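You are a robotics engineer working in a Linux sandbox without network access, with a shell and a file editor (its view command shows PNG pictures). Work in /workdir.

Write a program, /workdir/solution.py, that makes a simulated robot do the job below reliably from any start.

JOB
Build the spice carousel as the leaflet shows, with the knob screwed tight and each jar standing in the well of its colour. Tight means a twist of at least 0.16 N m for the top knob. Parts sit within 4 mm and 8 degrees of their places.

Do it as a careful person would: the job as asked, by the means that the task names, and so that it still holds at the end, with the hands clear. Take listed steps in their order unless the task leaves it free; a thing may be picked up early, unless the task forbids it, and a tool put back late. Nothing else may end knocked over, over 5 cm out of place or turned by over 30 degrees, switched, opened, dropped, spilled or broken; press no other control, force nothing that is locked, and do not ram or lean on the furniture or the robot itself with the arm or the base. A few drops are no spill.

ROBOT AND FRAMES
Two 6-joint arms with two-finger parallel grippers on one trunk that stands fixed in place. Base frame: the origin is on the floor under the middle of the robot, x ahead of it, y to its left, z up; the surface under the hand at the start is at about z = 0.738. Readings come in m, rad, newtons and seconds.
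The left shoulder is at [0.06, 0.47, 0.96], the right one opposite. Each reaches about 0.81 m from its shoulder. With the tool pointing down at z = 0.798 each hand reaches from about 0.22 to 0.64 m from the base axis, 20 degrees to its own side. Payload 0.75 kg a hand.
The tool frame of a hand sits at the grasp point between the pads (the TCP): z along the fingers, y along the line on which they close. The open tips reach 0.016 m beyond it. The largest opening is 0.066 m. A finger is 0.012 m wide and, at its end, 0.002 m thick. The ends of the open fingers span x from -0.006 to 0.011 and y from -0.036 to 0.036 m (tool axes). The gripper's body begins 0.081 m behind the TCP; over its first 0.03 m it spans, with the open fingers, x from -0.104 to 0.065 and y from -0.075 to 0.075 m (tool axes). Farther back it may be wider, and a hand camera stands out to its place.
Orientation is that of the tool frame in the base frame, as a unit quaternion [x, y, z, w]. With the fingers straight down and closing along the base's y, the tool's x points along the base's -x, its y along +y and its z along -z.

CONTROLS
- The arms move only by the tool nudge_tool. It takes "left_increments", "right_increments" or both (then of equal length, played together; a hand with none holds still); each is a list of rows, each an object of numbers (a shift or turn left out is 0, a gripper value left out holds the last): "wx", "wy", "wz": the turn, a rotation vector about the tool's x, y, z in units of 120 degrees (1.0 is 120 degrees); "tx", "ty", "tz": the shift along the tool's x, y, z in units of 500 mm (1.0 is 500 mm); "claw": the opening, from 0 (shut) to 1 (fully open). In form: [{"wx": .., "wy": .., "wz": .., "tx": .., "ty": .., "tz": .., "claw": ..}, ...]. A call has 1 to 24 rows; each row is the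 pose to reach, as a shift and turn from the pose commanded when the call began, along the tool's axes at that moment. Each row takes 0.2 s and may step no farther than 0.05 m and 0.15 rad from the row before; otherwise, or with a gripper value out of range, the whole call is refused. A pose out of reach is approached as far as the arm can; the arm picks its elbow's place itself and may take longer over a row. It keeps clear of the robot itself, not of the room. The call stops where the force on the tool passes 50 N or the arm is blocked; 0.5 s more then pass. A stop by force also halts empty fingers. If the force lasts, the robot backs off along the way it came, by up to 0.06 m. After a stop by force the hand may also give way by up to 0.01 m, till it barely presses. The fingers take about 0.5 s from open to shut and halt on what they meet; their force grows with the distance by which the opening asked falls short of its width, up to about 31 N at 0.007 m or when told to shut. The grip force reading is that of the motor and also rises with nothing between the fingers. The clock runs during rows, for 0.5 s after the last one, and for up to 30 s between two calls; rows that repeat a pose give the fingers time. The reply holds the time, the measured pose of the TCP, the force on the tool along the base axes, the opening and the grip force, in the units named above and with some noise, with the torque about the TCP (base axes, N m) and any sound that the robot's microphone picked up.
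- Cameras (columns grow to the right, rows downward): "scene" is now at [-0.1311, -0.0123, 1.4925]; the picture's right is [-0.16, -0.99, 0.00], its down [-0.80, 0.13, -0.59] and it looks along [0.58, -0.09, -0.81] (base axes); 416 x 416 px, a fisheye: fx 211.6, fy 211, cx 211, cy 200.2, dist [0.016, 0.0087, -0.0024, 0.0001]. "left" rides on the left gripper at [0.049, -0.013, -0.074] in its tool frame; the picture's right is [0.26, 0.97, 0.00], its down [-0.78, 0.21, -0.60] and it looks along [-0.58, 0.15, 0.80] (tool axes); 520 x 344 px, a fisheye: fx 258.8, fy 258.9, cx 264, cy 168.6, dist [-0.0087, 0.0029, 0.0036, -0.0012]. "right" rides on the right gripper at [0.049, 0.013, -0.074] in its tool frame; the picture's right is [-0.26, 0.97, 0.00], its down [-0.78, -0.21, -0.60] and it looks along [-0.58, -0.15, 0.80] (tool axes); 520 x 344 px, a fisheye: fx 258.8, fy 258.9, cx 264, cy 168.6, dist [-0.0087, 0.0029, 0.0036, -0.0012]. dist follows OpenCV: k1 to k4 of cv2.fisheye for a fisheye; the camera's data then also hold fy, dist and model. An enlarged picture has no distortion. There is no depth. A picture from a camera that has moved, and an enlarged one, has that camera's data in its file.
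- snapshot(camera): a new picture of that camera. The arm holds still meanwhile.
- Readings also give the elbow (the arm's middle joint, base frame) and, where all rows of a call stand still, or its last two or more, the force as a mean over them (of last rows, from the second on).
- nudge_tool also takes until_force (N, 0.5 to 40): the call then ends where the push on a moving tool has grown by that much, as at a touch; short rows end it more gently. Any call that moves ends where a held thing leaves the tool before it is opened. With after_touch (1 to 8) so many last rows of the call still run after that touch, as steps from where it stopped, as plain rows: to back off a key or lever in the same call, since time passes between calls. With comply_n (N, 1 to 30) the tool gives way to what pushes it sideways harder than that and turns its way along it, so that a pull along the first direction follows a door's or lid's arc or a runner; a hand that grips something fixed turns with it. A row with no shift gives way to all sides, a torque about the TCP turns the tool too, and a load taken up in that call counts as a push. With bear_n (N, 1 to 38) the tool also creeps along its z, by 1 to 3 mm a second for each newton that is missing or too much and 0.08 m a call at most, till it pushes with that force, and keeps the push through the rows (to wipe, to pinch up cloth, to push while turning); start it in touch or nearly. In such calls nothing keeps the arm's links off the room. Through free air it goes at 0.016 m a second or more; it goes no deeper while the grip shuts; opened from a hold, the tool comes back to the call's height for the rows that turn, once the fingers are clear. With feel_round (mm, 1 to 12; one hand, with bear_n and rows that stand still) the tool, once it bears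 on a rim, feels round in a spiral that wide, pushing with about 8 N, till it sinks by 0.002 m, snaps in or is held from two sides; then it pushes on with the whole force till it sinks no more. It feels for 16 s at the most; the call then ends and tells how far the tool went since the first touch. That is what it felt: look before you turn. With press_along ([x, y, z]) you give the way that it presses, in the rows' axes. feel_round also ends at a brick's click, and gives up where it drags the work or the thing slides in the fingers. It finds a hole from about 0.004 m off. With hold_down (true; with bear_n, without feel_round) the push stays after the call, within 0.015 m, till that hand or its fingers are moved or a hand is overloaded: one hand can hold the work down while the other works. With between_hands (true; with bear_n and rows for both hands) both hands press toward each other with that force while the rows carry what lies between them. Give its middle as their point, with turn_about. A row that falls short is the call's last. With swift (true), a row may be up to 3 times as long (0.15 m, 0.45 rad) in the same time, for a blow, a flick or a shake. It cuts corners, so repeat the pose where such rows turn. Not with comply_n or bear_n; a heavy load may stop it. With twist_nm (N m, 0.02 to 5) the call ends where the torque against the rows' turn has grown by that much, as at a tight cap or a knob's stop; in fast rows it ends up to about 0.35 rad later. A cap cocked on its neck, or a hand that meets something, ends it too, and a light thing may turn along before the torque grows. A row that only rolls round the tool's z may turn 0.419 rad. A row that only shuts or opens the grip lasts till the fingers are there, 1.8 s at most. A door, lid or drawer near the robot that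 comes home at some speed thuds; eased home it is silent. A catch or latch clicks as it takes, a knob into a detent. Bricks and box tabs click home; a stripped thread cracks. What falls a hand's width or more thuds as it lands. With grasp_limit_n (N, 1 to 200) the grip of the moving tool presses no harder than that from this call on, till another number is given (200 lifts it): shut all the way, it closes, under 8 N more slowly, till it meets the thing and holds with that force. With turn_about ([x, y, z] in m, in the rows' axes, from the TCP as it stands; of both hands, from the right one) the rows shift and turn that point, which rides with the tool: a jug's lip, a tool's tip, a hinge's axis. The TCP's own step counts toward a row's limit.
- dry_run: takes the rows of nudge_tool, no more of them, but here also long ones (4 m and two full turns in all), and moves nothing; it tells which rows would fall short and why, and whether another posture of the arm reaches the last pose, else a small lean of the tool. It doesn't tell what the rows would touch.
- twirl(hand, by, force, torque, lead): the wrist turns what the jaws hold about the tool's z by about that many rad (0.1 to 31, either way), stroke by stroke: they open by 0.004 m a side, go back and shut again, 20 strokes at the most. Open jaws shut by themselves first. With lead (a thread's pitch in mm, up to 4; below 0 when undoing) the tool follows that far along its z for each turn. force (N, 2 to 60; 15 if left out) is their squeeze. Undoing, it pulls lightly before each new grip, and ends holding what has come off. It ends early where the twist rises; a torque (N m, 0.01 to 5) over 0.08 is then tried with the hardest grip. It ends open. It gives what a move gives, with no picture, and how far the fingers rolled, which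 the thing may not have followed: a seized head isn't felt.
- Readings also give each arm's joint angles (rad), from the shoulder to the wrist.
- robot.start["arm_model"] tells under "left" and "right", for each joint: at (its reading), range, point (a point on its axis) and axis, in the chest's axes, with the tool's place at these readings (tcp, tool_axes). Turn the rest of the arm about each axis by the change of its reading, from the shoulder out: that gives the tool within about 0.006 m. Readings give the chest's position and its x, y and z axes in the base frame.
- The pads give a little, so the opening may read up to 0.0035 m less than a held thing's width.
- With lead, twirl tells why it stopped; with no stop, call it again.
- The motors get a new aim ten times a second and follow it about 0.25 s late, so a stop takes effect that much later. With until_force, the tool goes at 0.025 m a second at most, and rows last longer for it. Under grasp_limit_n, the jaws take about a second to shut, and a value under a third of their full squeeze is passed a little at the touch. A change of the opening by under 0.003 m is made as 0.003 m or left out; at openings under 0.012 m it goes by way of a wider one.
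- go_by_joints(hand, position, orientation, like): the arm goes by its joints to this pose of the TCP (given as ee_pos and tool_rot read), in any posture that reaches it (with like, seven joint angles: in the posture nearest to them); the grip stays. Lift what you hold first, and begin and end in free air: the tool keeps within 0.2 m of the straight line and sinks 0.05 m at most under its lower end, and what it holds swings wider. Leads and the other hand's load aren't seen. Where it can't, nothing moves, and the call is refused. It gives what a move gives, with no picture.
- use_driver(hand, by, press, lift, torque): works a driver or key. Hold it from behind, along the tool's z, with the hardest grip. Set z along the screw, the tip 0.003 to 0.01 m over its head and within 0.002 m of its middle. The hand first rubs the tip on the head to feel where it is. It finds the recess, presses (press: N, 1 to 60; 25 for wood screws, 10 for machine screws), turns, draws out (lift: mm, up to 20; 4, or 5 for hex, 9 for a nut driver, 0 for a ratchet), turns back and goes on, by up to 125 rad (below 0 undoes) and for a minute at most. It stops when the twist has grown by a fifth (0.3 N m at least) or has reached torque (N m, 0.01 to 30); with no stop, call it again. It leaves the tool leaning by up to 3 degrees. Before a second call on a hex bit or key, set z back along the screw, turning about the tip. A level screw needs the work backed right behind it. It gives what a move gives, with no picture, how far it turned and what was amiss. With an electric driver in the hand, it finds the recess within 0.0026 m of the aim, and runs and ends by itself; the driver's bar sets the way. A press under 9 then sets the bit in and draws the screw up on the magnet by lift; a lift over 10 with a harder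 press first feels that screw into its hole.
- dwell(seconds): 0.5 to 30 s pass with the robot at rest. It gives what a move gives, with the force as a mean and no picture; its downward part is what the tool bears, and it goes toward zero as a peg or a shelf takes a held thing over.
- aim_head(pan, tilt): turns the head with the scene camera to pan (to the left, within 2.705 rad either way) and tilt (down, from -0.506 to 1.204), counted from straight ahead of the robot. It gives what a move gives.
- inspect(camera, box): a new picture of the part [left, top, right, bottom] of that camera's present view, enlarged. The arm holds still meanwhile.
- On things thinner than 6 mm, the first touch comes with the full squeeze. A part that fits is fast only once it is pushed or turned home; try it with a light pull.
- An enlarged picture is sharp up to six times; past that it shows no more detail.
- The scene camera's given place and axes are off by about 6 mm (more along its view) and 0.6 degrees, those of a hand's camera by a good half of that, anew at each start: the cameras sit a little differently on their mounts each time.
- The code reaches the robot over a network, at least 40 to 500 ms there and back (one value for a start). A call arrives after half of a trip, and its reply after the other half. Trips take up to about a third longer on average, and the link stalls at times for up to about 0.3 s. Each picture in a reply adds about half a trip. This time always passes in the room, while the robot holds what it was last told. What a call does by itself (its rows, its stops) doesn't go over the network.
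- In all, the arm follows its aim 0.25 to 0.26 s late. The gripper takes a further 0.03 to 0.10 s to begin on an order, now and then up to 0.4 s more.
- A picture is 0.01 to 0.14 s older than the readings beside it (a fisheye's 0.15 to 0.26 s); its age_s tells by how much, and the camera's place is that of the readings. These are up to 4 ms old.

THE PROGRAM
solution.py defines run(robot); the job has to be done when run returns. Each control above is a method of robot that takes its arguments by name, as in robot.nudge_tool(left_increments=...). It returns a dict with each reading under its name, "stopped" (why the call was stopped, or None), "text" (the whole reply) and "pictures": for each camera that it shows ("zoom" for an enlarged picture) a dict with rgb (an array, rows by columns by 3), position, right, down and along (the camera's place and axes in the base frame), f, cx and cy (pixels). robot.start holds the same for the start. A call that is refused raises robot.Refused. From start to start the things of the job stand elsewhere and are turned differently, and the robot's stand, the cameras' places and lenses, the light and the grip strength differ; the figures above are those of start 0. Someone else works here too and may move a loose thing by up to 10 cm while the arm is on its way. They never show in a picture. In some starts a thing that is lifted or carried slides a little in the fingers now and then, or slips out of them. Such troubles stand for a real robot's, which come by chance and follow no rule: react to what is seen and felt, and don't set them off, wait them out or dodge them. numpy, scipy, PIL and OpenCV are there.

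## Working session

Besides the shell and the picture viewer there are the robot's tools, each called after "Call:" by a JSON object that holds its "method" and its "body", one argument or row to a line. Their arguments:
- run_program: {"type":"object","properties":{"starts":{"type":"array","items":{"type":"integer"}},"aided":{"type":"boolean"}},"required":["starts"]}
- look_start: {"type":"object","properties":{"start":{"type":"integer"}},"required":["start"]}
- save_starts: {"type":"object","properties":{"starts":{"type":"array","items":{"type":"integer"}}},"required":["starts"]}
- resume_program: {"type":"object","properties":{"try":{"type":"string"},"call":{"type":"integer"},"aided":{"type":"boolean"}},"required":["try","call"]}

Start 0 reads:
clock: 0.0
left_ee_pos: [0.394, 0.1363, 0.9585]
left_tool_rot: [0.002, 1.0, 0.006, -0.005]
left_wrist_force: [-1.0, -0.2, -1.1]
left_torque: [-0.01, -0.01, 0.05]
left_width: 0.066
left_gripper_force: 0.0
left_joint angles: [0.785, 0.431, 0.0, 1.306, 0.0, 1.421, 0.782]
left_elbow: [0.1871, 0.343, 1.2079]
right_ee_pos: [0.3122, -0.1641, 1.0408]
right_tool_rot: [-0.002, 1.0, -0.005, -0.005]
right_wrist_force: [0.4, 0.0, 0.1]
right_torque: [-0.02, -0.05, 0.01]
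right_width: 0.066
right_gripper_force: 0.1
right_joint angles: [0.88, 0.136, 0.0, 1.463, 0.002, 1.557, 0.876]
right_elbow: [0.1239, -0.3932, 1.249]
chest position: [-0.0001, -0.0, 0.9599]
chest axes: [[1.0, 0.0, 0.0], [0.0, 1.0, 0.0], [0.0, 0.0, 1.0]]
head pan, tilt: [-0.161, 0.937]
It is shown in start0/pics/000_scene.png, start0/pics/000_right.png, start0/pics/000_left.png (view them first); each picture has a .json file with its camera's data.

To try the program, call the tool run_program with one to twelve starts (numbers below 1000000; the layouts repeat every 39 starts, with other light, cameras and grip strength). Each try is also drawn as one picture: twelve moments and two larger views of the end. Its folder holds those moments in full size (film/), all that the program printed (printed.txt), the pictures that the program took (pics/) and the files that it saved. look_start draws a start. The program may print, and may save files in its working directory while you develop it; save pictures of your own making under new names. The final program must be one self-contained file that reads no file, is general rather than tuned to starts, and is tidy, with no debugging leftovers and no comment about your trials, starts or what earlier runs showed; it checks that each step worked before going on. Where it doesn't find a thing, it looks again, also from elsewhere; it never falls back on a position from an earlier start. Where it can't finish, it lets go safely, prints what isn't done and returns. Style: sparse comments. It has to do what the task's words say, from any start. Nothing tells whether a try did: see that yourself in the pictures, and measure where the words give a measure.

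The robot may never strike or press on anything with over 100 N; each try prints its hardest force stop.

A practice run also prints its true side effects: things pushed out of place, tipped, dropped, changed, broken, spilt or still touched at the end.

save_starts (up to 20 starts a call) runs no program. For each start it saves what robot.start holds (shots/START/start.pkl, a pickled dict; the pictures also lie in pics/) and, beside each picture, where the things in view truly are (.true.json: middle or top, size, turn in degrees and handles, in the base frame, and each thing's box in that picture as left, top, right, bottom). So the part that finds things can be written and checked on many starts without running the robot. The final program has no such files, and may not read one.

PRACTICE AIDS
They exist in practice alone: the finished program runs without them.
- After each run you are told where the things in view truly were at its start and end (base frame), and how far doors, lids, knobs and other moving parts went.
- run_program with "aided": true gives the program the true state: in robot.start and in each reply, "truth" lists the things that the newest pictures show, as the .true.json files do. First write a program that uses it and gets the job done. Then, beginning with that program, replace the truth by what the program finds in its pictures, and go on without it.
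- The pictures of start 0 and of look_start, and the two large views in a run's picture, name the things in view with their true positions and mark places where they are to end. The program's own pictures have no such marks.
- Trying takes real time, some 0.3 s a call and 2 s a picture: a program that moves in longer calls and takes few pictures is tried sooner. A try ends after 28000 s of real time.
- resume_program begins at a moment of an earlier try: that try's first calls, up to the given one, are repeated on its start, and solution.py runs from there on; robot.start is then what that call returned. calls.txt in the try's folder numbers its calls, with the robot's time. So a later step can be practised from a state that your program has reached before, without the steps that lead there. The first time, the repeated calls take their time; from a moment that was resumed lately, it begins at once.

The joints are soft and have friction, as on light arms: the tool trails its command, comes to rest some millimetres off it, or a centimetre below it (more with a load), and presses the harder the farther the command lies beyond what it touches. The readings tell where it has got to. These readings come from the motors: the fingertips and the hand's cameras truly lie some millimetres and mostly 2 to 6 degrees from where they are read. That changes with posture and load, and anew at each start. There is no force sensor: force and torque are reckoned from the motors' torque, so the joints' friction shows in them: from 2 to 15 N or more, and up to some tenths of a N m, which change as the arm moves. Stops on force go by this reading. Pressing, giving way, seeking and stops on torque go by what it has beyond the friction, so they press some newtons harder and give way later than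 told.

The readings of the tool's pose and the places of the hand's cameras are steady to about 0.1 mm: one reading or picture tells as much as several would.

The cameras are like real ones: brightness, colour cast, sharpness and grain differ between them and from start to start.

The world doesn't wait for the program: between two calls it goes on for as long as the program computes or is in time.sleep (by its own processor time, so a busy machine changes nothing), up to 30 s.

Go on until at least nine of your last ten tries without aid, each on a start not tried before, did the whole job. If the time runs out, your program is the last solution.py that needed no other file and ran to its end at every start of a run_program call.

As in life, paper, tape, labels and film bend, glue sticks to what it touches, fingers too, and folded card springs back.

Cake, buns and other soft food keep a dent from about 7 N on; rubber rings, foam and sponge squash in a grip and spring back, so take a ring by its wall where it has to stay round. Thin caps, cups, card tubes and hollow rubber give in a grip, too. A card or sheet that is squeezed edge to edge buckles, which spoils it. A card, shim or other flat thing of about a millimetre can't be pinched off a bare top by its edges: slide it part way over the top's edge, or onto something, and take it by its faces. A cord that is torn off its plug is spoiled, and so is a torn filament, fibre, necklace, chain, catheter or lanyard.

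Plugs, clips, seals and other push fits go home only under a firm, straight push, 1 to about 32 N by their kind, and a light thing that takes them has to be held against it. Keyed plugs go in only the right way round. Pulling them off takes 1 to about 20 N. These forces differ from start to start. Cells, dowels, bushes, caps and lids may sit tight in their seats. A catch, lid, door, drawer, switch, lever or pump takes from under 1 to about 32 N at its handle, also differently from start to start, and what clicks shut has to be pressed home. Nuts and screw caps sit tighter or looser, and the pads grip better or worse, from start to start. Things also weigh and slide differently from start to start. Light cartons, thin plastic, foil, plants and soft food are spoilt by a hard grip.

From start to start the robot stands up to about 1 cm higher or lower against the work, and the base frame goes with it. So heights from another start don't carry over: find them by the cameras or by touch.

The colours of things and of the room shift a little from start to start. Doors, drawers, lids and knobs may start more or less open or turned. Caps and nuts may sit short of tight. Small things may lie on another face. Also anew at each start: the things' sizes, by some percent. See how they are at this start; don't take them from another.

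```bash
cd /workdir; ls -laR . | head -50; cat start0/pics/*.json; nproc; python3 -c "import cv2,scipy,numpy;print(cv2.__version__,scipy.__version__,numpy.__version__)"
```

```text
.:
total 16
drwxr-xr-x  4 agent agent 4096 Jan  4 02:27 .
drwxr-xr-x 22 root  root  4096 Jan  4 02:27 ..
drwxr-xr-x  2 agent agent 4096 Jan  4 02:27 pics
drwxr-xr-x  3 agent agent 4096 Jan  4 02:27 start0

./pics:
total 8
drwxr-xr-x 2 agent agent 4096 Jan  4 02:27 .
drwxr-xr-x 4 agent agent 4096 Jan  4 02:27 ..

./start0:
total 12
drwxr-xr-x 3 agent agent 4096 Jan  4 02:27 .
drwxr-xr-x 4 agent agent 4096 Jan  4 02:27 ..
drwxr-xr-x 2 agent agent 4096 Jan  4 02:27 pics

./start0/pics:
total 872
drwxr-xr-x 2 agent agent   4096 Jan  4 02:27 .
drwxr-xr-x 3 agent agent   4096 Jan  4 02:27 ..
-rw-r--r-- 1 agent agent    275 Jan  1  1970 000_left.json
-rw-r--r-- 1 agent agent 296955 Jan  1  1970 000_left.png
-rw-r--r-- 1 agent agent    277 Jan  1  1970 000_right.json
-rw-r--r-- 1 agent agent 288093 Jan  1  1970 000_right.png
-rw-r--r-- 1 agent agent    275 Jan  1  1970 000_scene.json
-rw-r--r-- 1 agent agent 281765 Jan  1  1970 000_scene.png
{"position": [0.3463, 0.1215, 1.0329], "right": [-0.2535, 0.9672, 0.0156], "down": [0.7825, 0.1956, 0.5911], "along": [0.5686, 0.1621, -0.8065], "f": 258.8, "cx": 264.0, "cy": 168.6, "fy": 258.9, "dist": [-0.0087, 0.0029, 0.0036, -0.0012], "model": "fisheye", "age_s": 0.228}{"position": [0.2649, -0.1508, 1.1145], "right": [0.252, 0.9677, -0.0113], "down": [0.7831, -0.1971, 0.5897], "along": [0.5685, -0.1575, -0.8075], "f": 258.8, "cx": 264.0, "cy": 168.6, "fy": 258.9, "dist": [-0.0087, 0.0029, 0.0036, -0.0012], "model": "fisheye", "age_s": 0.226}{"position": [-0.1311, -0.0123, 1.4925], "right": [-0.1598, -0.9871, 0.0], "down": [-0.7956, 0.1288, -0.5919], "along":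 [0.5843, -0.0946, -0.806], "f": 211.6, "cx": 211.0, "cy": 200.2, "fy": 211.0, "dist": [0.016, 0.0087, -0.0024, 0.0001], "model": "fisheye", "age_s": 0.198}2
4.12.0 1.16.1 2.3.5
```

View /workdir/start0/pics/000_scene.png

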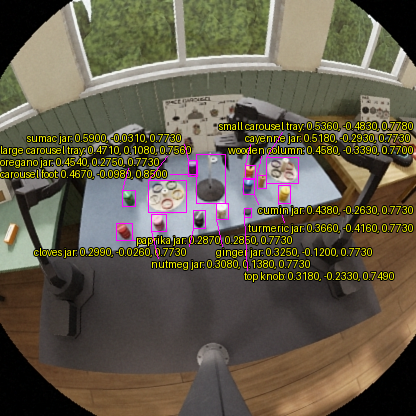

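View /workdir/start0/pics/000_right.png

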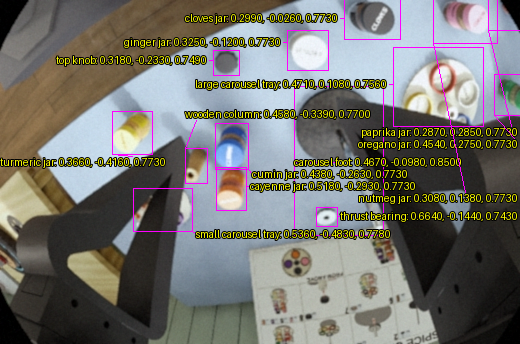

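View /workdir/start0/pics/000_left.png

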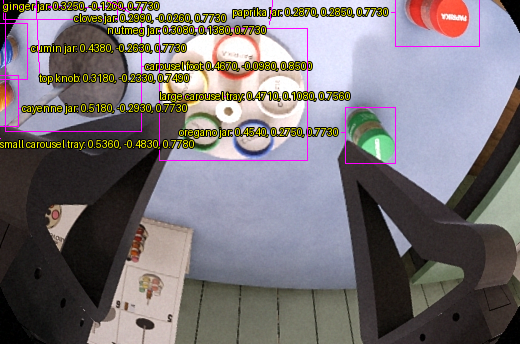

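Call:
{"method": "save_starts", "body": {
  "starts": [0,1,2,3,4,5,6,7,8,9,10,11,12,13,14,15,16,17,18,19]
}}

```text
shots/0: start.pkl, pics/000_scene.true.json, pics/000_right.true.json, pics/000_left.true.json
shots/1: start.pkl, pics/000_scene.true.json, pics/000_right.true.json, pics/000_left.true.json
shots/2: start.pkl, pics/000_scene.true.json, pics/000_right.true.json, pics/000_left.true.json
shots/3: start.pkl, pics/000_scene.true.json, pics/000_right.true.json, pics/000_left.true.json
shots/4: start.pkl, pics/000_scene.true.json, pics/000_right.true.json, pics/000_left.true.json
shots/5: start.pkl, pics/000_scene.true.json, pics/000_right.true.json, pics/000_left.true.json
shots/6: start.pkl, pics/000_scene.true.json, pics/000_right.true.json, pics/000_left.true.json
shots/7: start.pkl, pics/000_scene.true.json, pics/000_right.true.json, pics/000_left.true.json
shots/8: start.pkl, pics/000_scene.true.json, pics/000_right.true.json, pics/000_left.true.json
shots/9: start.pkl, pics/000_scene.true.json, pics/000_right.true.json, pics/000_left.true.json
shots/10: start.pkl, pics/000_scene.true.json, pics/000_right.true.json, pics/000_left.true.json
shots/11: start.pkl, pics/000_scene.true.json, pics/000_right.true.json, pics/000_left.true.json
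shots/12: start.pkl, pics/000_scene.true.json, pics/000_right.true.json, pics/000_left.true.json
shots/13: start.pkl, pics/000_scene.true.json, pics/000_right.true.json, pics/000_left.true.json
shots/14: start.pkl, pics/000_scene.true.json, pics/000_right.true.json, pics/000_left.true.json
shots/15: start.pkl, pics/000_scene.true.json, pics/000_right.true.json, pics/000_left.true.json
shots/16: start.pkl, pics/000_scene.true.json, pics/000_right.true.json, pics/000_left.true.json
shots/17: start.pkl, pics/000_scene.true.json, pics/000_right.true.json, pics/000_left.true.json
shots/18: start.pkl, pics/000_scene.true.json, pics/000_right.true.json, pics/000_left.true.json
shots/19: start.pkl, pics/000_scene.true.json, pics/000_right.true.json, pics/000_left.true.json
```

Call:
{"method": "look_start", "body": {
  "start": 1
}}

```text
clock: 0.0
left_ee_pos: [0.4357, 0.3552, 0.9948]
left_tool_rot: [0.001, 1.0, 0.002, -0.008]
left_wrist_force: [-0.2, 0.2, 0.1]
left_torque: [0.01, -0.03, -0.02]
left_width: 0.0661
left_gripper_force: 0.1
left_joint angles: [0.295, 0.141, 0.0, 1.611, 0.002, 1.405, 0.293]
left_elbow: [0.1569, 0.441, 1.2491]
right_ee_pos: [0.3489, -0.0458, 0.9623]
right_tool_rot: [-0.002, 1.0, -0.007, -0.005]
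right_wrist_force: [0.7, -0.4, 0.8]
right_torque: [0.0, -0.02, -0.02]
right_width: 0.0661
right_gripper_force: 0.0
right_joint angles: [0.972, 0.593, 0.0, 1.023, 0.0, 1.543, 0.967]
right_elbow: [0.1822, -0.2909, 1.1751]
chest position: [0.0001, -0.0, 0.96]
chest axes: [[1.0, 0.0, 0.0], [0.0, 1.0, 0.0], [0.0, 0.0, 1.0]]
head pan, tilt: [-0.161, 1.201]
pictures: runs/002_start1/pics/000_scene.png, runs/002_start1/pics/000_right.png, runs/002_start1/pics/000_left.png
```

```bash
cd /workdir; cat shots/0/pics/000_scene.true.json; echo; cat shots/0/pics/000_right.true.json; echo; python3 -c "
import pickle
d=pickle.load(open('shots/0/start.pkl','rb'))
for k,v in d.items():
    if k=='pictures':
        for c,p in v.items(): print(c,{a:(b if a!='rgb' else b.shape) for a,b in p.items()})
    else: print(k,repr(v))
"; ls shots/0/pics
```

```text
{"time_s": 0.0, "things": [{"name": "carousel foot", "centre": [0.467, -0.098, 0.85], "size": [0.135, 0.135, 0.223], "yaw": -1.0, "tilt": 0, "foot_top_z": [0.738, 0.961], "box": [196, 154, 225, 203]}, {"name": "thrust bearing", "centre": [0.664, -0.144, 0.743], "size": [0.042, 0.042, 0.01], "yaw": -122.0, "tilt": 0, "foot_top_z": [0.738, 0.749]}, {"name": "wooden column", "centre": [0.458, -0.339, 0.77], "size": [0.028, 0.028, 0.064], "yaw": 70.0, "tilt": 0, "foot_top_z": [0.738, 0.802], "box": [257, 175, 266, 188]}, {"name": "paprika jar", "centre": [0.287, 0.285, 0.773], "size": [0.043, 0.043, 0.07], "yaw": -64.0, "tilt": 0, "foot_top_z": [0.738, 0.808], "box": [116, 223, 132, 240]}, {"name": "turmeric jar", "centre": [0.366, -0.416, 0.773], "size": [0.043, 0.043, 0.07], "yaw": -15.0, "tilt": 0, "foot_top_z": [0.738, 0.808], "box": [278, 185, 290, 203]}, {"name": "oregano jar", "centre": [0.454, 0.275, 0.773], "size": [0.043, 0.043,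 0.07], "yaw": 34.0, "tilt": 0, "foot_top_z": [0.738, 0.808], "box": [122, 190, 135, 206]}, {"name": "cumin jar", "centre": [0.438, -0.263, 0.773], "size": [0.043, 0.043, 0.07], "yaw": 155.0, "tilt": 0, "foot_top_z": [0.738, 0.808], "box": [243, 178, 254, 194]}, {"name": "ginger jar", "centre": [0.325, -0.12, 0.773], "size": [0.043, 0.043, 0.07], "yaw": 64.0, "tilt": 0, "foot_top_z": [0.738, 0.808], "box": [216, 203, 228, 219]}, {"name": "large carousel tray", "centre": [0.471, 0.108, 0.756], "size": [0.173, 0.173, 0.035], "yaw": -84.0, "tilt": 0, "foot_top_z": [0.738, 0.773], "box": [148, 180, 186, 212]}, {"name": "cayenne jar", "centre": [0.518, -0.293, 0.773], "size": [0.043, 0.043, 0.07], "yaw": -88.0, "tilt": 0, "foot_top_z": [0.738, 0.808], "box": [245, 165, 255, 179]}, {"name": "sumac jar", "centre": [0.59, -0.031, 0.773], "size": [0.043, 0.043, 0.07], "yaw": 81.0, "tilt": 0, "foot_top_z": [0.738, 0.808], "box": [188, 160, 197, 176]}, {"name": "cloves jar", "centre": [0.299, -0.026, 0.773], "size": [0.043, 0.043, 0.07], "yaw": 138.0, "tilt": 0, "foot_top_z": [0.738, 0.808], "box": [193, 210, 205, 228]}, {"name": "nutmeg jar", "centre": [0.308, 0.138, 0.773], "size": [0.043, 0.043, 0.07], "yaw": -50.0, "tilt": 0, "foot_top_z": [0.738, 0.808], "box": [151, 214, 166, 231]}, {"name": "small carousel tray", "centre": [0.536, -0.483, 0.778], "size": [0.157, 0.157, 0.08], "yaw": 25.0, "tilt": 0, "foot_top_z": [0.738, 0.818], "box": [266, 157, 298, 183]}, {"name": "top knob", "centre": [0.318, -0.233, 0.749], "size": [0.034, 0.034, 0.02], "yaw": 163.0, "tilt": 0, "foot_top_z": [0.738, 0.759], "box": [244, 208, 251, 217]}]}
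{"time_s": 0.0, "things": [{"name": "carousel foot", "centre": [0.467, -0.098, 0.85], "size": [0.135, 0.135, 0.223], "yaw": -1.0, "tilt": 0, "foot_top_z": [0.738, 0.961], "box": [294, 86, 383, 235]}, {"name": "thrust bearing", "centre": [0.664, -0.144, 0.743], "size": [0.042, 0.042, 0.01], "yaw": -122.0, "tilt": 0, "foot_top_z": [0.738, 0.749], "box": [316, 207, 337, 226]}, {"name": "wooden column", "centre": [0.458, -0.339, 0.77], "size": [0.028, 0.028, 0.064], "yaw": 70.0, "tilt": 0, "foot_top_z": [0.738, 0.802], "box": [185, 148, 207, 183]}, {"name": "paprika jar", "centre": [0.287, 0.285, 0.773], "size": [0.043, 0.043, 0.07], "yaw": -64.0, "tilt": 0, "foot_top_z": [0.738, 0.808], "box": [488, -26, 535, 30]}, {"name": "turmeric jar", "centre": [0.366, -0.416, 0.773], "size": [0.043, 0.043, 0.07], "yaw": -15.0, "tilt": 0, "foot_top_z": [0.738, 0.808], "box": [112, 111, 152, 154]}, {"name": "oregano jar", "centre": [0.454, 0.275, 0.773], "size": [0.043, 0.043, 0.07], "yaw": 34.0, "tilt": 0, "foot_top_z": [0.738, 0.808], "box": [494, 74, 535, 115]}, {"name": "cumin jar", "centre": [0.438, -0.263, 0.773], "size": [0.043, 0.043, 0.07], "yaw": 155.0, "tilt": 0, "foot_top_z": [0.738, 0.808], "box": [215, 123, 248, 169]}, {"name": "ginger jar", "centre": [0.325, -0.12, 0.773], "size": [0.043, 0.043, 0.07], "yaw": 64.0, "tilt": 0, "foot_top_z": [0.738, 0.808], "box": [287, 30, 328, 70]}, {"name": "large carousel tray", "centre": [0.471, 0.108, 0.756], "size": [0.173, 0.173, 0.035], "yaw": -84.0, "tilt": 0, "foot_top_z": [0.738, 0.773], "box": [393, 47, 483, 126]}, {"name": "cayenne jar", "centre": [0.518, -0.293, 0.773], "size": [0.043, 0.043, 0.07], "yaw": -88.0, "tilt": 0, "foot_top_z": [0.738, 0.808], "box": [216, 167, 246, 210]}, {"name": "sumac jar", "centre": [0.59, -0.031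, 0.773], "size": [0.043, 0.043, 0.07], "yaw": 81.0, "tilt": 0, "foot_top_z": [0.738, 0.808]}, {"name": "cloves jar", "centre": [0.299, -0.026, 0.773], "size": [0.043, 0.043, 0.07], "yaw": 138.0, "tilt": 0, "foot_top_z": [0.738, 0.808], "box": [344, -4, 400, 39]}, {"name": "nutmeg jar", "centre": [0.308, 0.138, 0.773], "size": [0.043, 0.043, 0.07], "yaw": -50.0, "tilt": 0, "foot_top_z": [0.738, 0.808], "box": [433, -13, 497, 43]}, {"name": "small carousel tray", "centre": [0.536, -0.483, 0.778], "size": [0.157, 0.157, 0.08], "yaw": 25.0, "tilt": 0, "foot_top_z": [0.738, 0.818], "box": [133, 188, 192, 231]}, {"name": "top knob", "centre": [0.318, -0.233, 0.749], "size": [0.034, 0.034, 0.02], "yaw": 163.0, "tilt": 0, "foot_top_z": [0.738, 0.759], "box": [213, 50, 239, 75]}]}
stopped None
text 'clock: 0.0\nleft_ee_pos: [0.394, 0.1363, 0.9585]\nleft_tool_rot: [0.002, 1.0, 0.006, -0.005]\nleft_wrist_force: [-1.0, -0.2, -1.1]\nleft_torque: [-0.01, -0.01, 0.05]\nleft_width: 0.066\nleft_gripper_force: 0.0\nleft_joint angles: [0.785, 0.431, 0.0, 1.306, 0.0, 1.421, 0.782]\nleft_elbow: [0.1871, 0.343, 1.2079]\nright_ee_pos: [0.3122, -0.1641, 1.0408]\nright_tool_rot: [-0.002, 1.0, -0.005, -0.005]\nright_wrist_force: [0.4, 0.0, 0.1]\nright_torque: [-0.02, -0.05, 0.01]\nright_width: 0.066\nright_gripper_force: 0.1\nright_joint angles: [0.88, 0.136, 0.0, 1.463, 0.002, 1.557, 0.876]\nright_elbow: [0.1239, -0.3932, 1.249]\nchest position: [-0.0001, -0.0, 0.9599]\nchest axes: [[1.0, 0.0, 0.0], [0.0, 1.0, 0.0], [0.0, 0.0, 1.0]]\nhead pan, tilt: [-0.161, 0.937]'
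clock 0.0
left_ee_pos [0.394, 0.1363, 0.9585]
left_tool_rot [0.002, 1.0, 0.006, -0.005]
left_wrist_force [-1.0, -0.2, -1.1]
left_torque [-0.01, -0.01, 0.05]
left_width 0.066
left_gripper_force 0.0
left_joint angles [0.785, 0.431, 0.0, 1.306, 0.0, 1.421, 0.782]
left_elbow [0.1871, 0.343, 1.2079]
right_ee_pos [0.3122, -0.1641, 1.0408]
right_tool_rot [-0.002, 1.0, -0.005, -0.005]
right_wrist_force [0.4, 0.0, 0.1]
right_torque [-0.02, -0.05, 0.01]
right_width 0.066
right_gripper_force 0.1
right_joint angles [0.88, 0.136, 0.0, 1.463, 0.002, 1.557, 0.876]
right_elbow [0.1239, -0.3932, 1.249]
chest position [-0.0001, -0.0, 0.9599]
chest axes [[1.0, 0.0, 0.0], [0.0, 1.0, 0.0], [0.0, 0.0, 1.0]]
head pan, tilt [-0.161, 0.937]
scene {'position': array([-0.1311, -0.0123,  1.4925]), 'right': array([-0.1598, -0.9871,  0.    ]), 'down': array([-0.7956,  0.1288, -0.5919]), 'along': array([ 0.5843, -0.0946, -0.806 ]), 'f': 211.6, 'cx': 211.0, 'cy': 200.2, 'fy': 211.0, 'dist': array([ 0.016 ,  0.0087, -0.0024,  0.0001]), 'model': 'fisheye', 'age_s': 0.198, 'rgb': (416, 416, 3)}
right {'position': array([ 0.2649, -0.1508,  1.1145]), 'right': array([ 0.252 ,  0.9677, -0.0113]), 'down': array([ 0.7831, -0.1971,  0.5897]), 'along': array([ 0.5685, -0.1575, -0.8075]), 'f': 258.8, 'cx': 264.0, 'cy': 168.6, 'fy': 258.9, 'dist': array([-0.0087,  0.0029,  0.0036, -0.0012]), 'model': 'fisheye', 'age_s': 0.226, 'rgb': (344, 520, 3)}
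left {'position': array([0.3463, 0.1215, 1.0329]), 'right': array([-0.2535,  0.9672,  0.0156]), 'down': array([0.7825, 0.1956, 0.5911]), 'along': array([ 0.5686,  0.1621, -0.8065]), 'f': 258.8, 'cx': 264.0, 'cy': 168.6, 'fy': 258.9, 'dist': array([-0.0087,  0.0029,  0.0036, -0.0012]), 'model': 'fisheye', 'age_s': 0.228, 'rgb': (344, 520, 3)}
arm_model {'left': {'at': [0.78557, 0.43075, 0.00017, 1.30603, -0.0007, 1.42035, 0.78191], 'range': [[-3.05433, 3.05433], [-1.81514, 1.22173], [0.0, 0.0], [0.03491, 3.10669], [-3.05433, 3.05433], [-1.8326, 2.19911], [-3.05433, 3.05433]], 'point': [[0.06, 0.47, -0.048], [0.06, 0.47, 0.0], [0.06, 0.47, 0.0], [0.1868, 0.3431, 0.2477], [0.3263, 0.2036, 0.2147], [0.396, 0.1339, 0.1981], [0.3949, 0.1351, 0.0934]], 'axis': [[0.0, 0.0, -1.0], [0.7073, 0.707, 0.0], [0.0, 0.0, 0.0], [0.7073, 0.707, 0.0], [-0.6972, 0.6975, 0.1653], [0.7073, 0.7069, 0.0007], [0.0106, -0.0116, 0.9999]], 'slides': [False, False, False, False, False, False, False], 'tcp': [0.3939, 0.1362, -0.0016], 'tool_axes': [[-0.9999, 0.003, 0.0099], [0.0032, 0.9999, 0.0115], [-0.0098, 0.0116, -0.9999]]}, 'right': {'at': [0.88034, 0.13614, 0.00017, 1.46346, 0.00209, 1.55701, 0.87598], 'range': [[-3.05433, 3.05433], [-1.81514, 1.22173], [0.0, 0.0], [0.03491, 3.10669], [-3.05433, 3.05433], [-1.8326, 2.19911], [-3.05433, 3.05433]], 'point': [[0.06, -0.47, -0.0481], [0.06, -0.47, 0.0], [0.06, -0.47, 0.0], [0.1235, -0.3931, 0.2891], [0.2508, -0.239, 0.2834], [0.3145, -0.1619, 0.2805], [0.3133, -0.163, 0.1758]], 'axis': [[0.0, 0.0, 1.0], [-0.771, 0.6369, 0.0], [0.0, 0.0, 0.0], [-0.771, 0.6369, 0.0], [0.6366, 0.7706, -0.0288], [-0.7709, 0.6369, 0.0021], [-0.0112, -0.0103, -0.9999]], 'slides': [False, False, False, False, False, False, False], 'tcp': [0.3123, -0.164, 0.0808], 'tool_axes':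 [[-0.9999, -0.0035, 0.0105], [-0.0036, 0.9999, -0.0102], [-0.0104, -0.0103, -0.9999]]}}
000_left.json
000_left.png
000_left.true.json
000_right.json
000_right.png
000_right.true.json
000_scene.json
000_scene.png
000_scene.true.json
```

Call:
{"method": "save_starts", "body": {
  "starts": [20,21,22,23,24,25,26,27,28,29,30,31,32,33,34,35,36,37,38]
}}

```text
shots/20: start.pkl, pics/000_scene.true.json, pics/000_right.true.json, pics/000_left.true.json
shots/21: start.pkl, pics/000_scene.true.json, pics/000_right.true.json, pics/000_left.true.json
shots/22: start.pkl, pics/000_scene.true.json, pics/000_right.true.json, pics/000_left.true.json
shots/23: start.pkl, pics/000_scene.true.json, pics/000_right.true.json, pics/000_left.true.json
shots/24: start.pkl, pics/000_scene.true.json, pics/000_right.true.json, pics/000_left.true.json
shots/25: start.pkl, pics/000_scene.true.json, pics/000_right.true.json, pics/000_left.true.json
shots/26: start.pkl, pics/000_scene.true.json, pics/000_right.true.json, pics/000_left.true.json
shots/27: start.pkl, pics/000_scene.true.json, pics/000_right.true.json, pics/000_left.true.json
shots/28: start.pkl, pics/000_scene.true.json, pics/000_right.true.json, pics/000_left.true.json
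shots/29: start.pkl, pics/000_scene.true.json, pics/000_right.true.json, pics/000_left.true.json
shots/30: start.pkl, pics/000_scene.true.json, pics/000_right.true.json, pics/000_left.true.json
shots/31: start.pkl, pics/000_scene.true.json, pics/000_right.true.json, pics/000_left.true.json
shots/32: start.pkl, pics/000_scene.true.json, pics/000_right.true.json, pics/000_left.true.json
shots/33: start.pkl, pics/000_scene.true.json, pics/000_right.true.json, pics/000_left.true.json
shots/34: start.pkl, pics/000_scene.true.json, pics/000_right.true.json, pics/000_left.true.json
shots/35: start.pkl, pics/000_scene.true.json, pics/000_right.true.json, pics/000_left.true.json
shots/36: start.pkl, pics/000_scene.true.json, pics/000_right.true.json, pics/000_left.true.json
shots/37: start.pkl, pics/000_scene.true.json, pics/000_right.true.json, pics/000_left.true.json
shots/38: start.pkl, pics/000_scene.true.json, pics/000_right.true.json, pics/000_left.true.json
```

View /workdir/runs/002_start1/pics/000_scene.png

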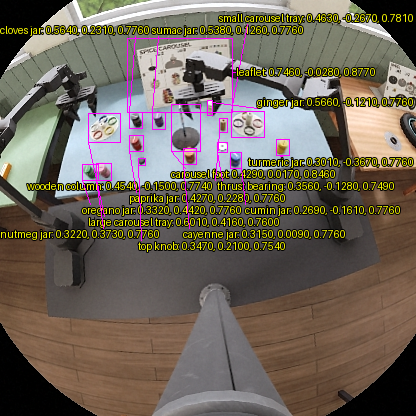

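```bash
cd /workdir; mkdir -p dev; cat > dev/lay.py <<'E'
import json,glob,pickle,numpy as np
def truth(s):
    T={}
    for f in glob.glob(f'/workdir/shots/{s}/pics/*.true.json'):
        for t in json.load(open(f))['things']: T[t['name']]=t
    return T
if __name__=='__main__':
    import cv2
    names=set()
    ims=[]
    for s in range(39):
        T=truth(s); names|=set(T)
        d=pickle.load(open(f'shots/{s}/start.pkl','rb'))
        print(s,len(T),[ (n.split()[0][:5]+n.split()[-1][:4],T[n]['size']) for n in ['carousel foot','thrust bearing','wooden column','large carousel tray','small carousel tray','top knob','paprika jar'] if n in T], T['carousel foot']['foot_top_z'][0], set(t['tilt'] for t in T.values()))
        im=np.full((220,380,3),255,np.uint8)
        P=lambda x,y:(int(190-y*300),int(270-x*300))
        for n,t in T.items():
            c=t['centre']
            if n=='leaflet':
                cv2.line(im,P(c[0],c[1]-.2),P(c[0],c[1]+.2),(0,0,0),2);continue
            cv2.circle(im,P(c[0],c[1]),int(t['size'][0]*150),(0,0,255) if 'jar' in n else (255,0,0),1)
            if 'jar' not in n: cv2.putText(im,n[:2] if 'carousel f' not in n else 'F',P(c[0]-.01,c[1]+.02),0,.35,(0,0,0))
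        cv2.putText(im,str(s),(5,15),0,.5,(0,0,0)); cv2.rectangle(im,(0,0),(379,219),(128,128,128))
        ims.append(im)
    ims.append(ims[0]*0)
    cv2.imwrite('dev/lay1.png',np.vstack([np.hstack(ims[i*4:i*4+4]) for i in range(5)]))
    cv2.imwrite('dev/lay2.png',np.vstack([np.hstack(ims[i*4:i*4+4]) for i in range(5,10)]))
    print(names)
    for n in sorted(names):
        a=np.array([truth(s)[n]['centre']+truth(s)[n]['size'] for s in range(39) if n in truth(s)])
        print(n,len(a),a.min(0),a.max(0))
E
python3 dev/lay.py
cat > solution.py <<'E'
def run(robot):
    r=robot.aim_head(pan=0.0,tilt=0.8)
    print(r['text'])
    rows=[{"tz":-0.04*i/4,"ty":0.08*i} for i in range(1,7)]
    rows2=[{"tz":-0.04*i/4,"ty":-0.08*i} for i in range(1,7)]
    r=robot.nudge_tool(left_increments=rows,right_increments=rows2)
    print(r['text']); print(r['pictures'].keys())
    r=robot.snapshot(camera='scene')
    print(r['text'])
    r=robot.inspect(camera='scene',box=[150,110,280,210])
    print({k:(v if k!='rgb' else v.shape) for k,v in r['pictures']['zoom'].items()})
    r=robot.inspect(camera='scene',box=[100,130,330,290])
    print({k:(v if k!='rgb' else v.shape) for k,v in r['pictures']['zoom'].items()})
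    r=robot.inspect(camera='scene',box=[160,190,230,260])
    print({k:(v if k!='rgb' else v.shape) for k,v in r['pictures']['zoom'].items()})
    r=robot.inspect(camera='scene',box=[220,190,290,260])
    print(r['text'])
E
```

```text
0 15 [('caroufoot', [0.135, 0.135, 0.223]), ('thrusbear', [0.042, 0.042, 0.01]), ('woodecolu', [0.028, 0.028, 0.064]), ('largetray', [0.173, 0.173, 0.035]), ('smalltray', [0.157, 0.157, 0.08]), ('topknob', [0.034, 0.034, 0.02]), ('paprijar', [0.043, 0.043, 0.07])] 0.738 {0}
1 16 [('caroufoot', [0.124, 0.124, 0.203]), ('thrusbear', [0.038, 0.038, 0.009]), ('woodecolu', [0.025, 0.025, 0.058]), ('largetray', [0.158, 0.158, 0.032]), ('smalltray', [0.143, 0.143, 0.073]), ('topknob', [0.031, 0.031, 0.019]), ('paprijar', [0.039, 0.039, 0.064])] 0.744 {0}
2 15 [('caroufoot', [0.124, 0.124, 0.205]), ('woodecolu', [0.025, 0.025, 0.058]), ('largetray', [0.159, 0.159, 0.032]), ('smalltray', [0.144, 0.144, 0.074]), ('topknob', [0.031, 0.031, 0.019]), ('paprijar', [0.04, 0.04, 0.064])] 0.74 {0}
3 15 [('caroufoot', [0.124, 0.124, 0.203]), ('thrusbear', [0.038, 0.038, 0.009]), ('woodecolu', [0.025, 0.025, 0.058]), ('largetray', [0.158, 0.158, 0.032]), ('smalltray', [0.143, 0.143, 0.073]), ('topknob', [0.031, 0.031, 0.019]), ('paprijar', [0.039, 0.039, 0.064])] 0.734 {0}
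4 15 [('caroufoot', [0.139, 0.139, 0.228]), ('thrusbear', [0.043, 0.043, 0.01]), ('woodecolu', [0.028, 0.028, 0.065]), ('largetray', [0.177, 0.177, 0.036]), ('smalltray', [0.161, 0.161, 0.082]), ('topknob', [0.034, 0.034, 0.021]), ('paprijar', [0.044, 0.044, 0.071])] 0.734 {0}
5 15 [('caroufoot', [0.128, 0.128, 0.211]), ('thrusbear', [0.039, 0.039, 0.01]), ('woodecolu', [0.026, 0.026, 0.06]), ('largetray', [0.164, 0.164, 0.033]), ('smalltray', [0.149, 0.149, 0.076]), ('topknob', [0.032, 0.032, 0.019]), ('paprijar', [0.041, 0.041, 0.066])] 0.739 {0}
6 15 [('caroufoot', [0.139, 0.139, 0.228]), ('thrusbear', [0.043, 0.043, 0.01]), ('woodecolu', [0.028, 0.028, 0.065]), ('largetray', [0.177, 0.177, 0.036]), ('smalltray', [0.161, 0.161, 0.082]), ('topknob', [0.034, 0.034, 0.021]), ('paprijar', [0.044, 0.044, 0.071])] 0.737 {0}
7 15 [('caroufoot', [0.128, 0.128, 0.211]), ('thrusbear', [0.039, 0.039, 0.01]), ('woodecolu', [0.026, 0.026, 0.06]), ('largetray', [0.163, 0.163, 0.033]), ('smalltray', [0.148, 0.148, 0.076]), ('topknob', [0.032, 0.032, 0.019]), ('paprijar', [0.041, 0.041, 0.066])] 0.734 {0}
8 15 [('caroufoot', [0.125, 0.125, 0.205]), ('thrusbear', [0.038, 0.038, 0.009]), ('woodecolu', [0.026, 0.026, 0.059]), ('largetray', [0.159, 0.159, 0.032]), ('smalltray', [0.145, 0.145, 0.074]), ('topknob', [0.031, 0.031, 0.019]), ('paprijar', [0.04, 0.04, 0.064])] 0.746 {0}
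9 15 [('caroufoot', [0.132, 0.132, 0.217]), ('thrusbear', [0.04, 0.04, 0.01]), ('woodecolu', [0.027, 0.027, 0.062]), ('largetray', [0.168, 0.168, 0.034]), ('smalltray', [0.153, 0.153, 0.078]), ('topknob', [0.033, 0.033, 0.02]), ('paprijar', [0.042, 0.042, 0.068])] 0.743 {0}
10 15 [('caroufoot', [0.13, 0.13, 0.214]), ('thrusbear', [0.04, 0.04, 0.01]), ('woodecolu', [0.027, 0.027, 0.061]), ('largetray', [0.166, 0.166, 0.034]), ('smalltray', [0.151, 0.151, 0.077]), ('topknob', [0.032, 0.032, 0.02]), ('paprijar', [0.041, 0.041, 0.067])] 0.737 {0}
11 15 [('caroufoot', [0.132, 0.132, 0.218]), ('thrusbear', [0.041, 0.041, 0.01]), ('woodecolu', [0.027, 0.027, 0.062]), ('largetray', [0.169, 0.169, 0.034]), ('smalltray', [0.153, 0.153, 0.078]), ('topknob', [0.033, 0.033, 0.02]), ('paprijar', [0.042, 0.042, 0.068])] 0.743 {0}
12 15 [('caroufoot', [0.142, 0.142, 0.234]), ('thrusbear', [0.044, 0.044, 0.011]), ('woodecolu', [0.029, 0.029, 0.067]), ('largetray', [0.181, 0.181, 0.037]), ('smalltray', [0.164, 0.164, 0.084]), ('topknob', [0.035, 0.035, 0.021]), ('paprijar', [0.045, 0.045, 0.073])] 0.737 {0}
13 15 [('caroufoot', [0.123, 0.123, 0.203]), ('thrusbear', [0.038, 0.038, 0.009]), ('woodecolu', [0.025, 0.025, 0.058]), ('largetray', [0.157, 0.157, 0.032]), ('smalltray', [0.143, 0.143, 0.073]), ('topknob', [0.031, 0.031, 0.019]), ('paprijar', [0.039, 0.039, 0.063])] 0.741 {0}
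14 15 [('caroufoot', [0.132, 0.132, 0.218]), ('thrusbear', [0.041, 0.041, 0.01]), ('woodecolu', [0.027, 0.027, 0.062]), ('largetray', [0.169, 0.169, 0.034]), ('smalltray', [0.153, 0.153, 0.078]), ('topknob', [0.033, 0.033, 0.02]), ('paprijar', [0.042, 0.042, 0.068])] 0.746 {0}
15 15 [('caroufoot', [0.137, 0.137, 0.226]), ('thrusbear', [0.042, 0.042, 0.01]), ('woodecolu', [0.028, 0.028, 0.064]), ('largetray', [0.175, 0.175, 0.035]), ('smalltray', [0.159, 0.159, 0.081]), ('topknob', [0.034, 0.034, 0.021]), ('paprijar', [0.044, 0.044, 0.071])] 0.735 {0}
16 16 [('caroufoot', [0.122, 0.122, 0.202]), ('thrusbear', [0.038, 0.038, 0.009]), ('woodecolu', [0.025, 0.025, 0.057]), ('largetray', [0.156, 0.156, 0.032]), ('smalltray', [0.142, 0.142, 0.072]), ('topknob', [0.03, 0.03, 0.019]), ('paprijar', [0.039, 0.039, 0.063])] 0.743 {0}
17 15 [('caroufoot', [0.129, 0.129, 0.213]), ('thrusbear', [0.04, 0.04, 0.01]), ('woodecolu', [0.027, 0.027, 0.061]), ('largetray', [0.165, 0.165, 0.033]), ('smalltray', [0.15, 0.15, 0.076]), ('topknob', [0.032, 0.032, 0.02]), ('paprijar', [0.041, 0.041, 0.067])] 0.739 {0}
18 15 [('caroufoot', [0.122, 0.122, 0.201]), ('thrusbear', [0.037, 0.037, 0.009]), ('woodecolu', [0.025, 0.025, 0.057]), ('largetray', [0.156, 0.156, 0.031]), ('smalltray', [0.141, 0.141, 0.072]), ('topknob', [0.03, 0.03, 0.018]), ('paprijar', [0.039, 0.039, 0.063])] 0.75 {0}
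19 15 [('caroufoot', [0.137, 0.137, 0.225]), ('thrusbear', [0.042, 0.042, 0.01]), ('woodecolu', [0.028, 0.028, 0.064]), ('largetray', [0.175, 0.175, 0.035]), ('smalltray', [0.159, 0.159, 0.081]), ('topknob', [0.034, 0.034, 0.021]), ('paprijar', [0.044, 0.044, 0.07])] 0.74 {0}
20 16 [('caroufoot', [0.125, 0.125, 0.206]), ('thrusbear', [0.038, 0.038, 0.009]), ('woodecolu', [0.026, 0.026, 0.059]), ('largetray', [0.16, 0.16, 0.032]), ('smalltray', [0.145, 0.145, 0.074]), ('topknob', [0.031, 0.031, 0.019]), ('paprijar', [0.04, 0.04, 0.064])] 0.734 {0}
21 15 [('caroufoot', [0.134, 0.134, 0.221]), ('thrusbear', [0.041, 0.041, 0.01]), ('woodecolu', [0.027, 0.027, 0.063]), ('largetray', [0.172, 0.172, 0.035]), ('smalltray', [0.156, 0.156, 0.079]), ('topknob', [0.033, 0.033, 0.02]), ('paprijar', [0.043, 0.043, 0.069])] 0.748 {0}
22 15 [('caroufoot', [0.136, 0.136, 0.224]), ('thrusbear', [0.042, 0.042, 0.01]), ('woodecolu', [0.028, 0.028, 0.064]), ('largetray', [0.174, 0.174, 0.035]), ('smalltray', [0.158, 0.158, 0.08]), ('topknob', [0.034, 0.034, 0.021]), ('paprijar', [0.043, 0.043, 0.07])] 0.734 {0}
23 15 [('caroufoot', [0.137, 0.137, 0.226]), ('thrusbear', [0.042, 0.042, 0.01]), ('woodecolu', [0.028, 0.028, 0.064]), ('largetray', [0.175, 0.175, 0.035]), ('smalltray', [0.159, 0.159, 0.081]), ('topknob', [0.034, 0.034, 0.021]), ('paprijar', [0.044, 0.044, 0.071])] 0.741 {0}
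24 15 [('caroufoot', [0.142, 0.142, 0.234]), ('thrusbear', [0.044, 0.044, 0.011]), ('woodecolu', [0.029, 0.029, 0.067]), ('largetray', [0.182, 0.182, 0.037]), ('smalltray', [0.165, 0.165, 0.084]), ('topknob', [0.035, 0.035, 0.022]), ('paprijar', [0.045, 0.045, 0.073])] 0.742 {0}
25 15 [('caroufoot', [0.142, 0.142, 0.234]), ('thrusbear', [0.044, 0.044, 0.011]), ('woodecolu', [0.029, 0.029, 0.067]), ('largetray', [0.181, 0.181, 0.037]), ('smalltray', [0.165, 0.165, 0.084]), ('topknob', [0.035, 0.035, 0.022]), ('paprijar', [0.045, 0.045, 0.073])] 0.732 {0}
26 15 [('caroufoot', [0.135, 0.135, 0.223]), ('thrusbear', [0.042, 0.042, 0.01]), ('woodecolu', [0.028, 0.028, 0.064]), ('largetray', [0.173, 0.173, 0.035]), ('smalltray', [0.157, 0.157, 0.08]), ('topknob', [0.034, 0.034, 0.02]), ('paprijar', [0.043, 0.043, 0.07])] 0.734 {0}
27 15 [('caroufoot', [0.135, 0.135, 0.223]), ('thrusbear', [0.042, 0.042, 0.01]), ('woodecolu', [0.028, 0.028, 0.064]), ('largetray', [0.173, 0.173, 0.035]), ('smalltray', [0.157, 0.157, 0.08]), ('topknob', [0.034, 0.034, 0.02]), ('paprijar', [0.043, 0.043, 0.07])] 0.736 {0}
28 15 [('caroufoot', [0.128, 0.128, 0.211]), ('thrusbear', [0.039, 0.039, 0.01]), ('woodecolu', [0.026, 0.026, 0.06]), ('largetray', [0.164, 0.164, 0.033]), ('smalltray', [0.149, 0.149, 0.076]), ('topknob', [0.032, 0.032, 0.019]), ('paprijar', [0.041, 0.041, 0.066])] 0.743 {0}
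29 15 [('caroufoot', [0.133, 0.133, 0.219]), ('thrusbear', [0.041, 0.041, 0.01]), ('woodecolu', [0.027, 0.027, 0.063]), ('largetray', [0.17, 0.17, 0.034]), ('smalltray', [0.154, 0.154, 0.079]), ('topknob', [0.033, 0.033, 0.02]), ('paprijar', [0.042, 0.042, 0.069])] 0.739 {0}
30 14 [('caroufoot', [0.127, 0.127, 0.209]), ('thrusbear', [0.039, 0.039, 0.01]), ('woodecolu', [0.026, 0.026, 0.06]), ('largetray', [0.162, 0.162, 0.033]), ('smalltray', [0.147, 0.147, 0.075]), ('paprijar', [0.04, 0.04, 0.065])] 0.749 {0}
31 15 [('caroufoot', [0.128, 0.128, 0.211]), ('thrusbear', [0.039, 0.039, 0.01]), ('woodecolu', [0.026, 0.026, 0.06]), ('largetray', [0.163, 0.163, 0.033]), ('smalltray', [0.148, 0.148, 0.076]), ('topknob', [0.032, 0.032, 0.019]), ('paprijar', [0.041, 0.041, 0.066])] 0.74 {0}
32 15 [('caroufoot', [0.125, 0.125, 0.205]), ('thrusbear', [0.038, 0.038, 0.009]), ('woodecolu', [0.026, 0.026, 0.059]), ('largetray', [0.159, 0.159, 0.032]), ('smalltray', [0.145, 0.145, 0.074]), ('topknob', [0.031, 0.031, 0.019]), ('paprijar', [0.04, 0.04, 0.064])] 0.743 {0}
33 15 [('caroufoot', [0.131, 0.131, 0.215]), ('thrusbear', [0.04, 0.04, 0.01]), ('woodecolu', [0.027, 0.027, 0.061]), ('largetray', [0.167, 0.167, 0.034]), ('smalltray', [0.151, 0.151, 0.077]), ('topknob', [0.032, 0.032, 0.02]), ('paprijar', [0.042, 0.042, 0.067])] 0.742 {0}
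34 15 [('caroufoot', [0.139, 0.139, 0.229]), ('thrusbear', [0.043, 0.043, 0.011]), ('woodecolu', [0.028, 0.028, 0.065]), ('largetray', [0.178, 0.178, 0.036]), ('smalltray', [0.161, 0.161, 0.082]), ('topknob', [0.035, 0.035, 0.021]), ('paprijar', [0.044, 0.044, 0.072])] 0.73 {0}
35 15 [('caroufoot', [0.143, 0.143, 0.235]), ('thrusbear', [0.044, 0.044, 0.011]), ('woodecolu', [0.029, 0.029, 0.067]), ('largetray', [0.182, 0.182, 0.037]), ('smalltray', [0.165, 0.165, 0.084]), ('topknob', [0.035, 0.035, 0.022]), ('paprijar', [0.045, 0.045, 0.073])] 0.739 {0}
36 16 [('caroufoot', [0.122, 0.122, 0.202]), ('thrusbear', [0.038, 0.038, 0.009]), ('woodecolu', [0.025, 0.025, 0.058]), ('largetray', [0.157, 0.157, 0.032]), ('smalltray', [0.142, 0.142, 0.072]), ('topknob', [0.03, 0.03, 0.019]), ('paprijar', [0.039, 0.039, 0.063])] 0.738 {0}
37 15 [('caroufoot', [0.123, 0.123, 0.203]), ('thrusbear', [0.038, 0.038, 0.009]), ('woodecolu', [0.025, 0.025, 0.058]), ('largetray', [0.157, 0.157, 0.032]), ('smalltray', [0.143, 0.143, 0.073]), ('topknob', [0.031, 0.031, 0.019]), ('paprijar', [0.039, 0.039, 0.063])] 0.741 {0}
38 15 [('caroufoot', [0.141, 0.141, 0.232]), ('thrusbear', [0.043, 0.043, 0.011]), ('woodecolu', [0.029, 0.029, 0.066]), ('largetray', [0.18, 0.18, 0.036]), ('smalltray', [0.163, 0.163, 0.083]), ('topknob', [0.035, 0.035, 0.021]), ('paprijar', [0.045, 0.045, 0.072])] 0.736 {0}
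{'top knob', 'carousel foot', 'wooden column', 'oregano jar', 'cayenne jar', 'leaflet', 'thrust bearing', 'small carousel tray', 'cumin jar', 'sumac jar', 'paprika jar', 'cloves jar', 'turmeric jar', 'nutmeg jar', 'large carousel tray', 'ginger jar'}
carousel foot 39 [ 0.429 -0.156  0.836  0.122  0.122  0.201] [0.611 0.137 0.859 0.143 0.143 0.235]
cayenne jar 39 [ 0.283 -0.459  0.766  0.039  0.039  0.063] [0.648 0.069 0.782 0.045 0.045 0.073]
cloves jar 39 [ 0.28  -0.219  0.766  0.039  0.039  0.063] [0.661 0.524 0.782 0.045 0.045 0.073]
cumin jar 39 [ 0.234 -0.375  0.766  0.039  0.039  0.063] [0.665 0.029 0.782 0.045 0.045 0.073]
ginger jar 39 [ 0.272 -0.437  0.766  0.039  0.039  0.063] [0.655 0.193 0.782 0.045 0.045 0.073]
large carousel tray 39 [0.471 0.108 0.748 0.156 0.156 0.031] [0.692 0.565 0.765 0.182 0.182 0.037]
leaflet 5 [ 0.741 -0.23   0.867  0.42   0.193  0.265] [0.801 0.097 0.877 0.42  0.193 0.265]
nutmeg jar 39 [0.276 0.053 0.766 0.039 0.039 0.063] [0.589 0.431 0.782 0.045 0.045 0.073]
oregano jar 39 [0.253 0.089 0.766 0.039 0.039 0.063] [0.635 0.545 0.782 0.045 0.045 0.073]
paprika jar 39 [ 0.282 -0.246  0.766  0.039  0.039  0.063] [0.641 0.534 0.782 0.045 0.045 0.073]
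small carousel tray 39 [ 0.42  -0.509  0.771  0.141  0.141  0.072] [ 0.74  -0.208  0.788  0.165  0.165  0.084]
sumac jar 39 [ 0.295 -0.167  0.766  0.039  0.039  0.063] [0.648 0.443 0.782 0.045 0.045 0.073]
thrust bearing 38 [ 0.286 -0.182  0.736  0.037  0.037  0.009] [0.664 0.431 0.754 0.044 0.044 0.011]
top knob 38 [ 0.273 -0.36   0.741  0.03   0.03   0.018] [0.672 0.247 0.759 0.035 0.035 0.022]
turmeric jar 39 [ 0.249 -0.479  0.766  0.039  0.039  0.063] [0.603 0.142 0.782 0.045 0.045 0.073]
wooden column 39 [ 0.287 -0.339  0.763  0.025  0.025  0.057] [0.691 0.223 0.779 0.029 0.029 0.067]
```

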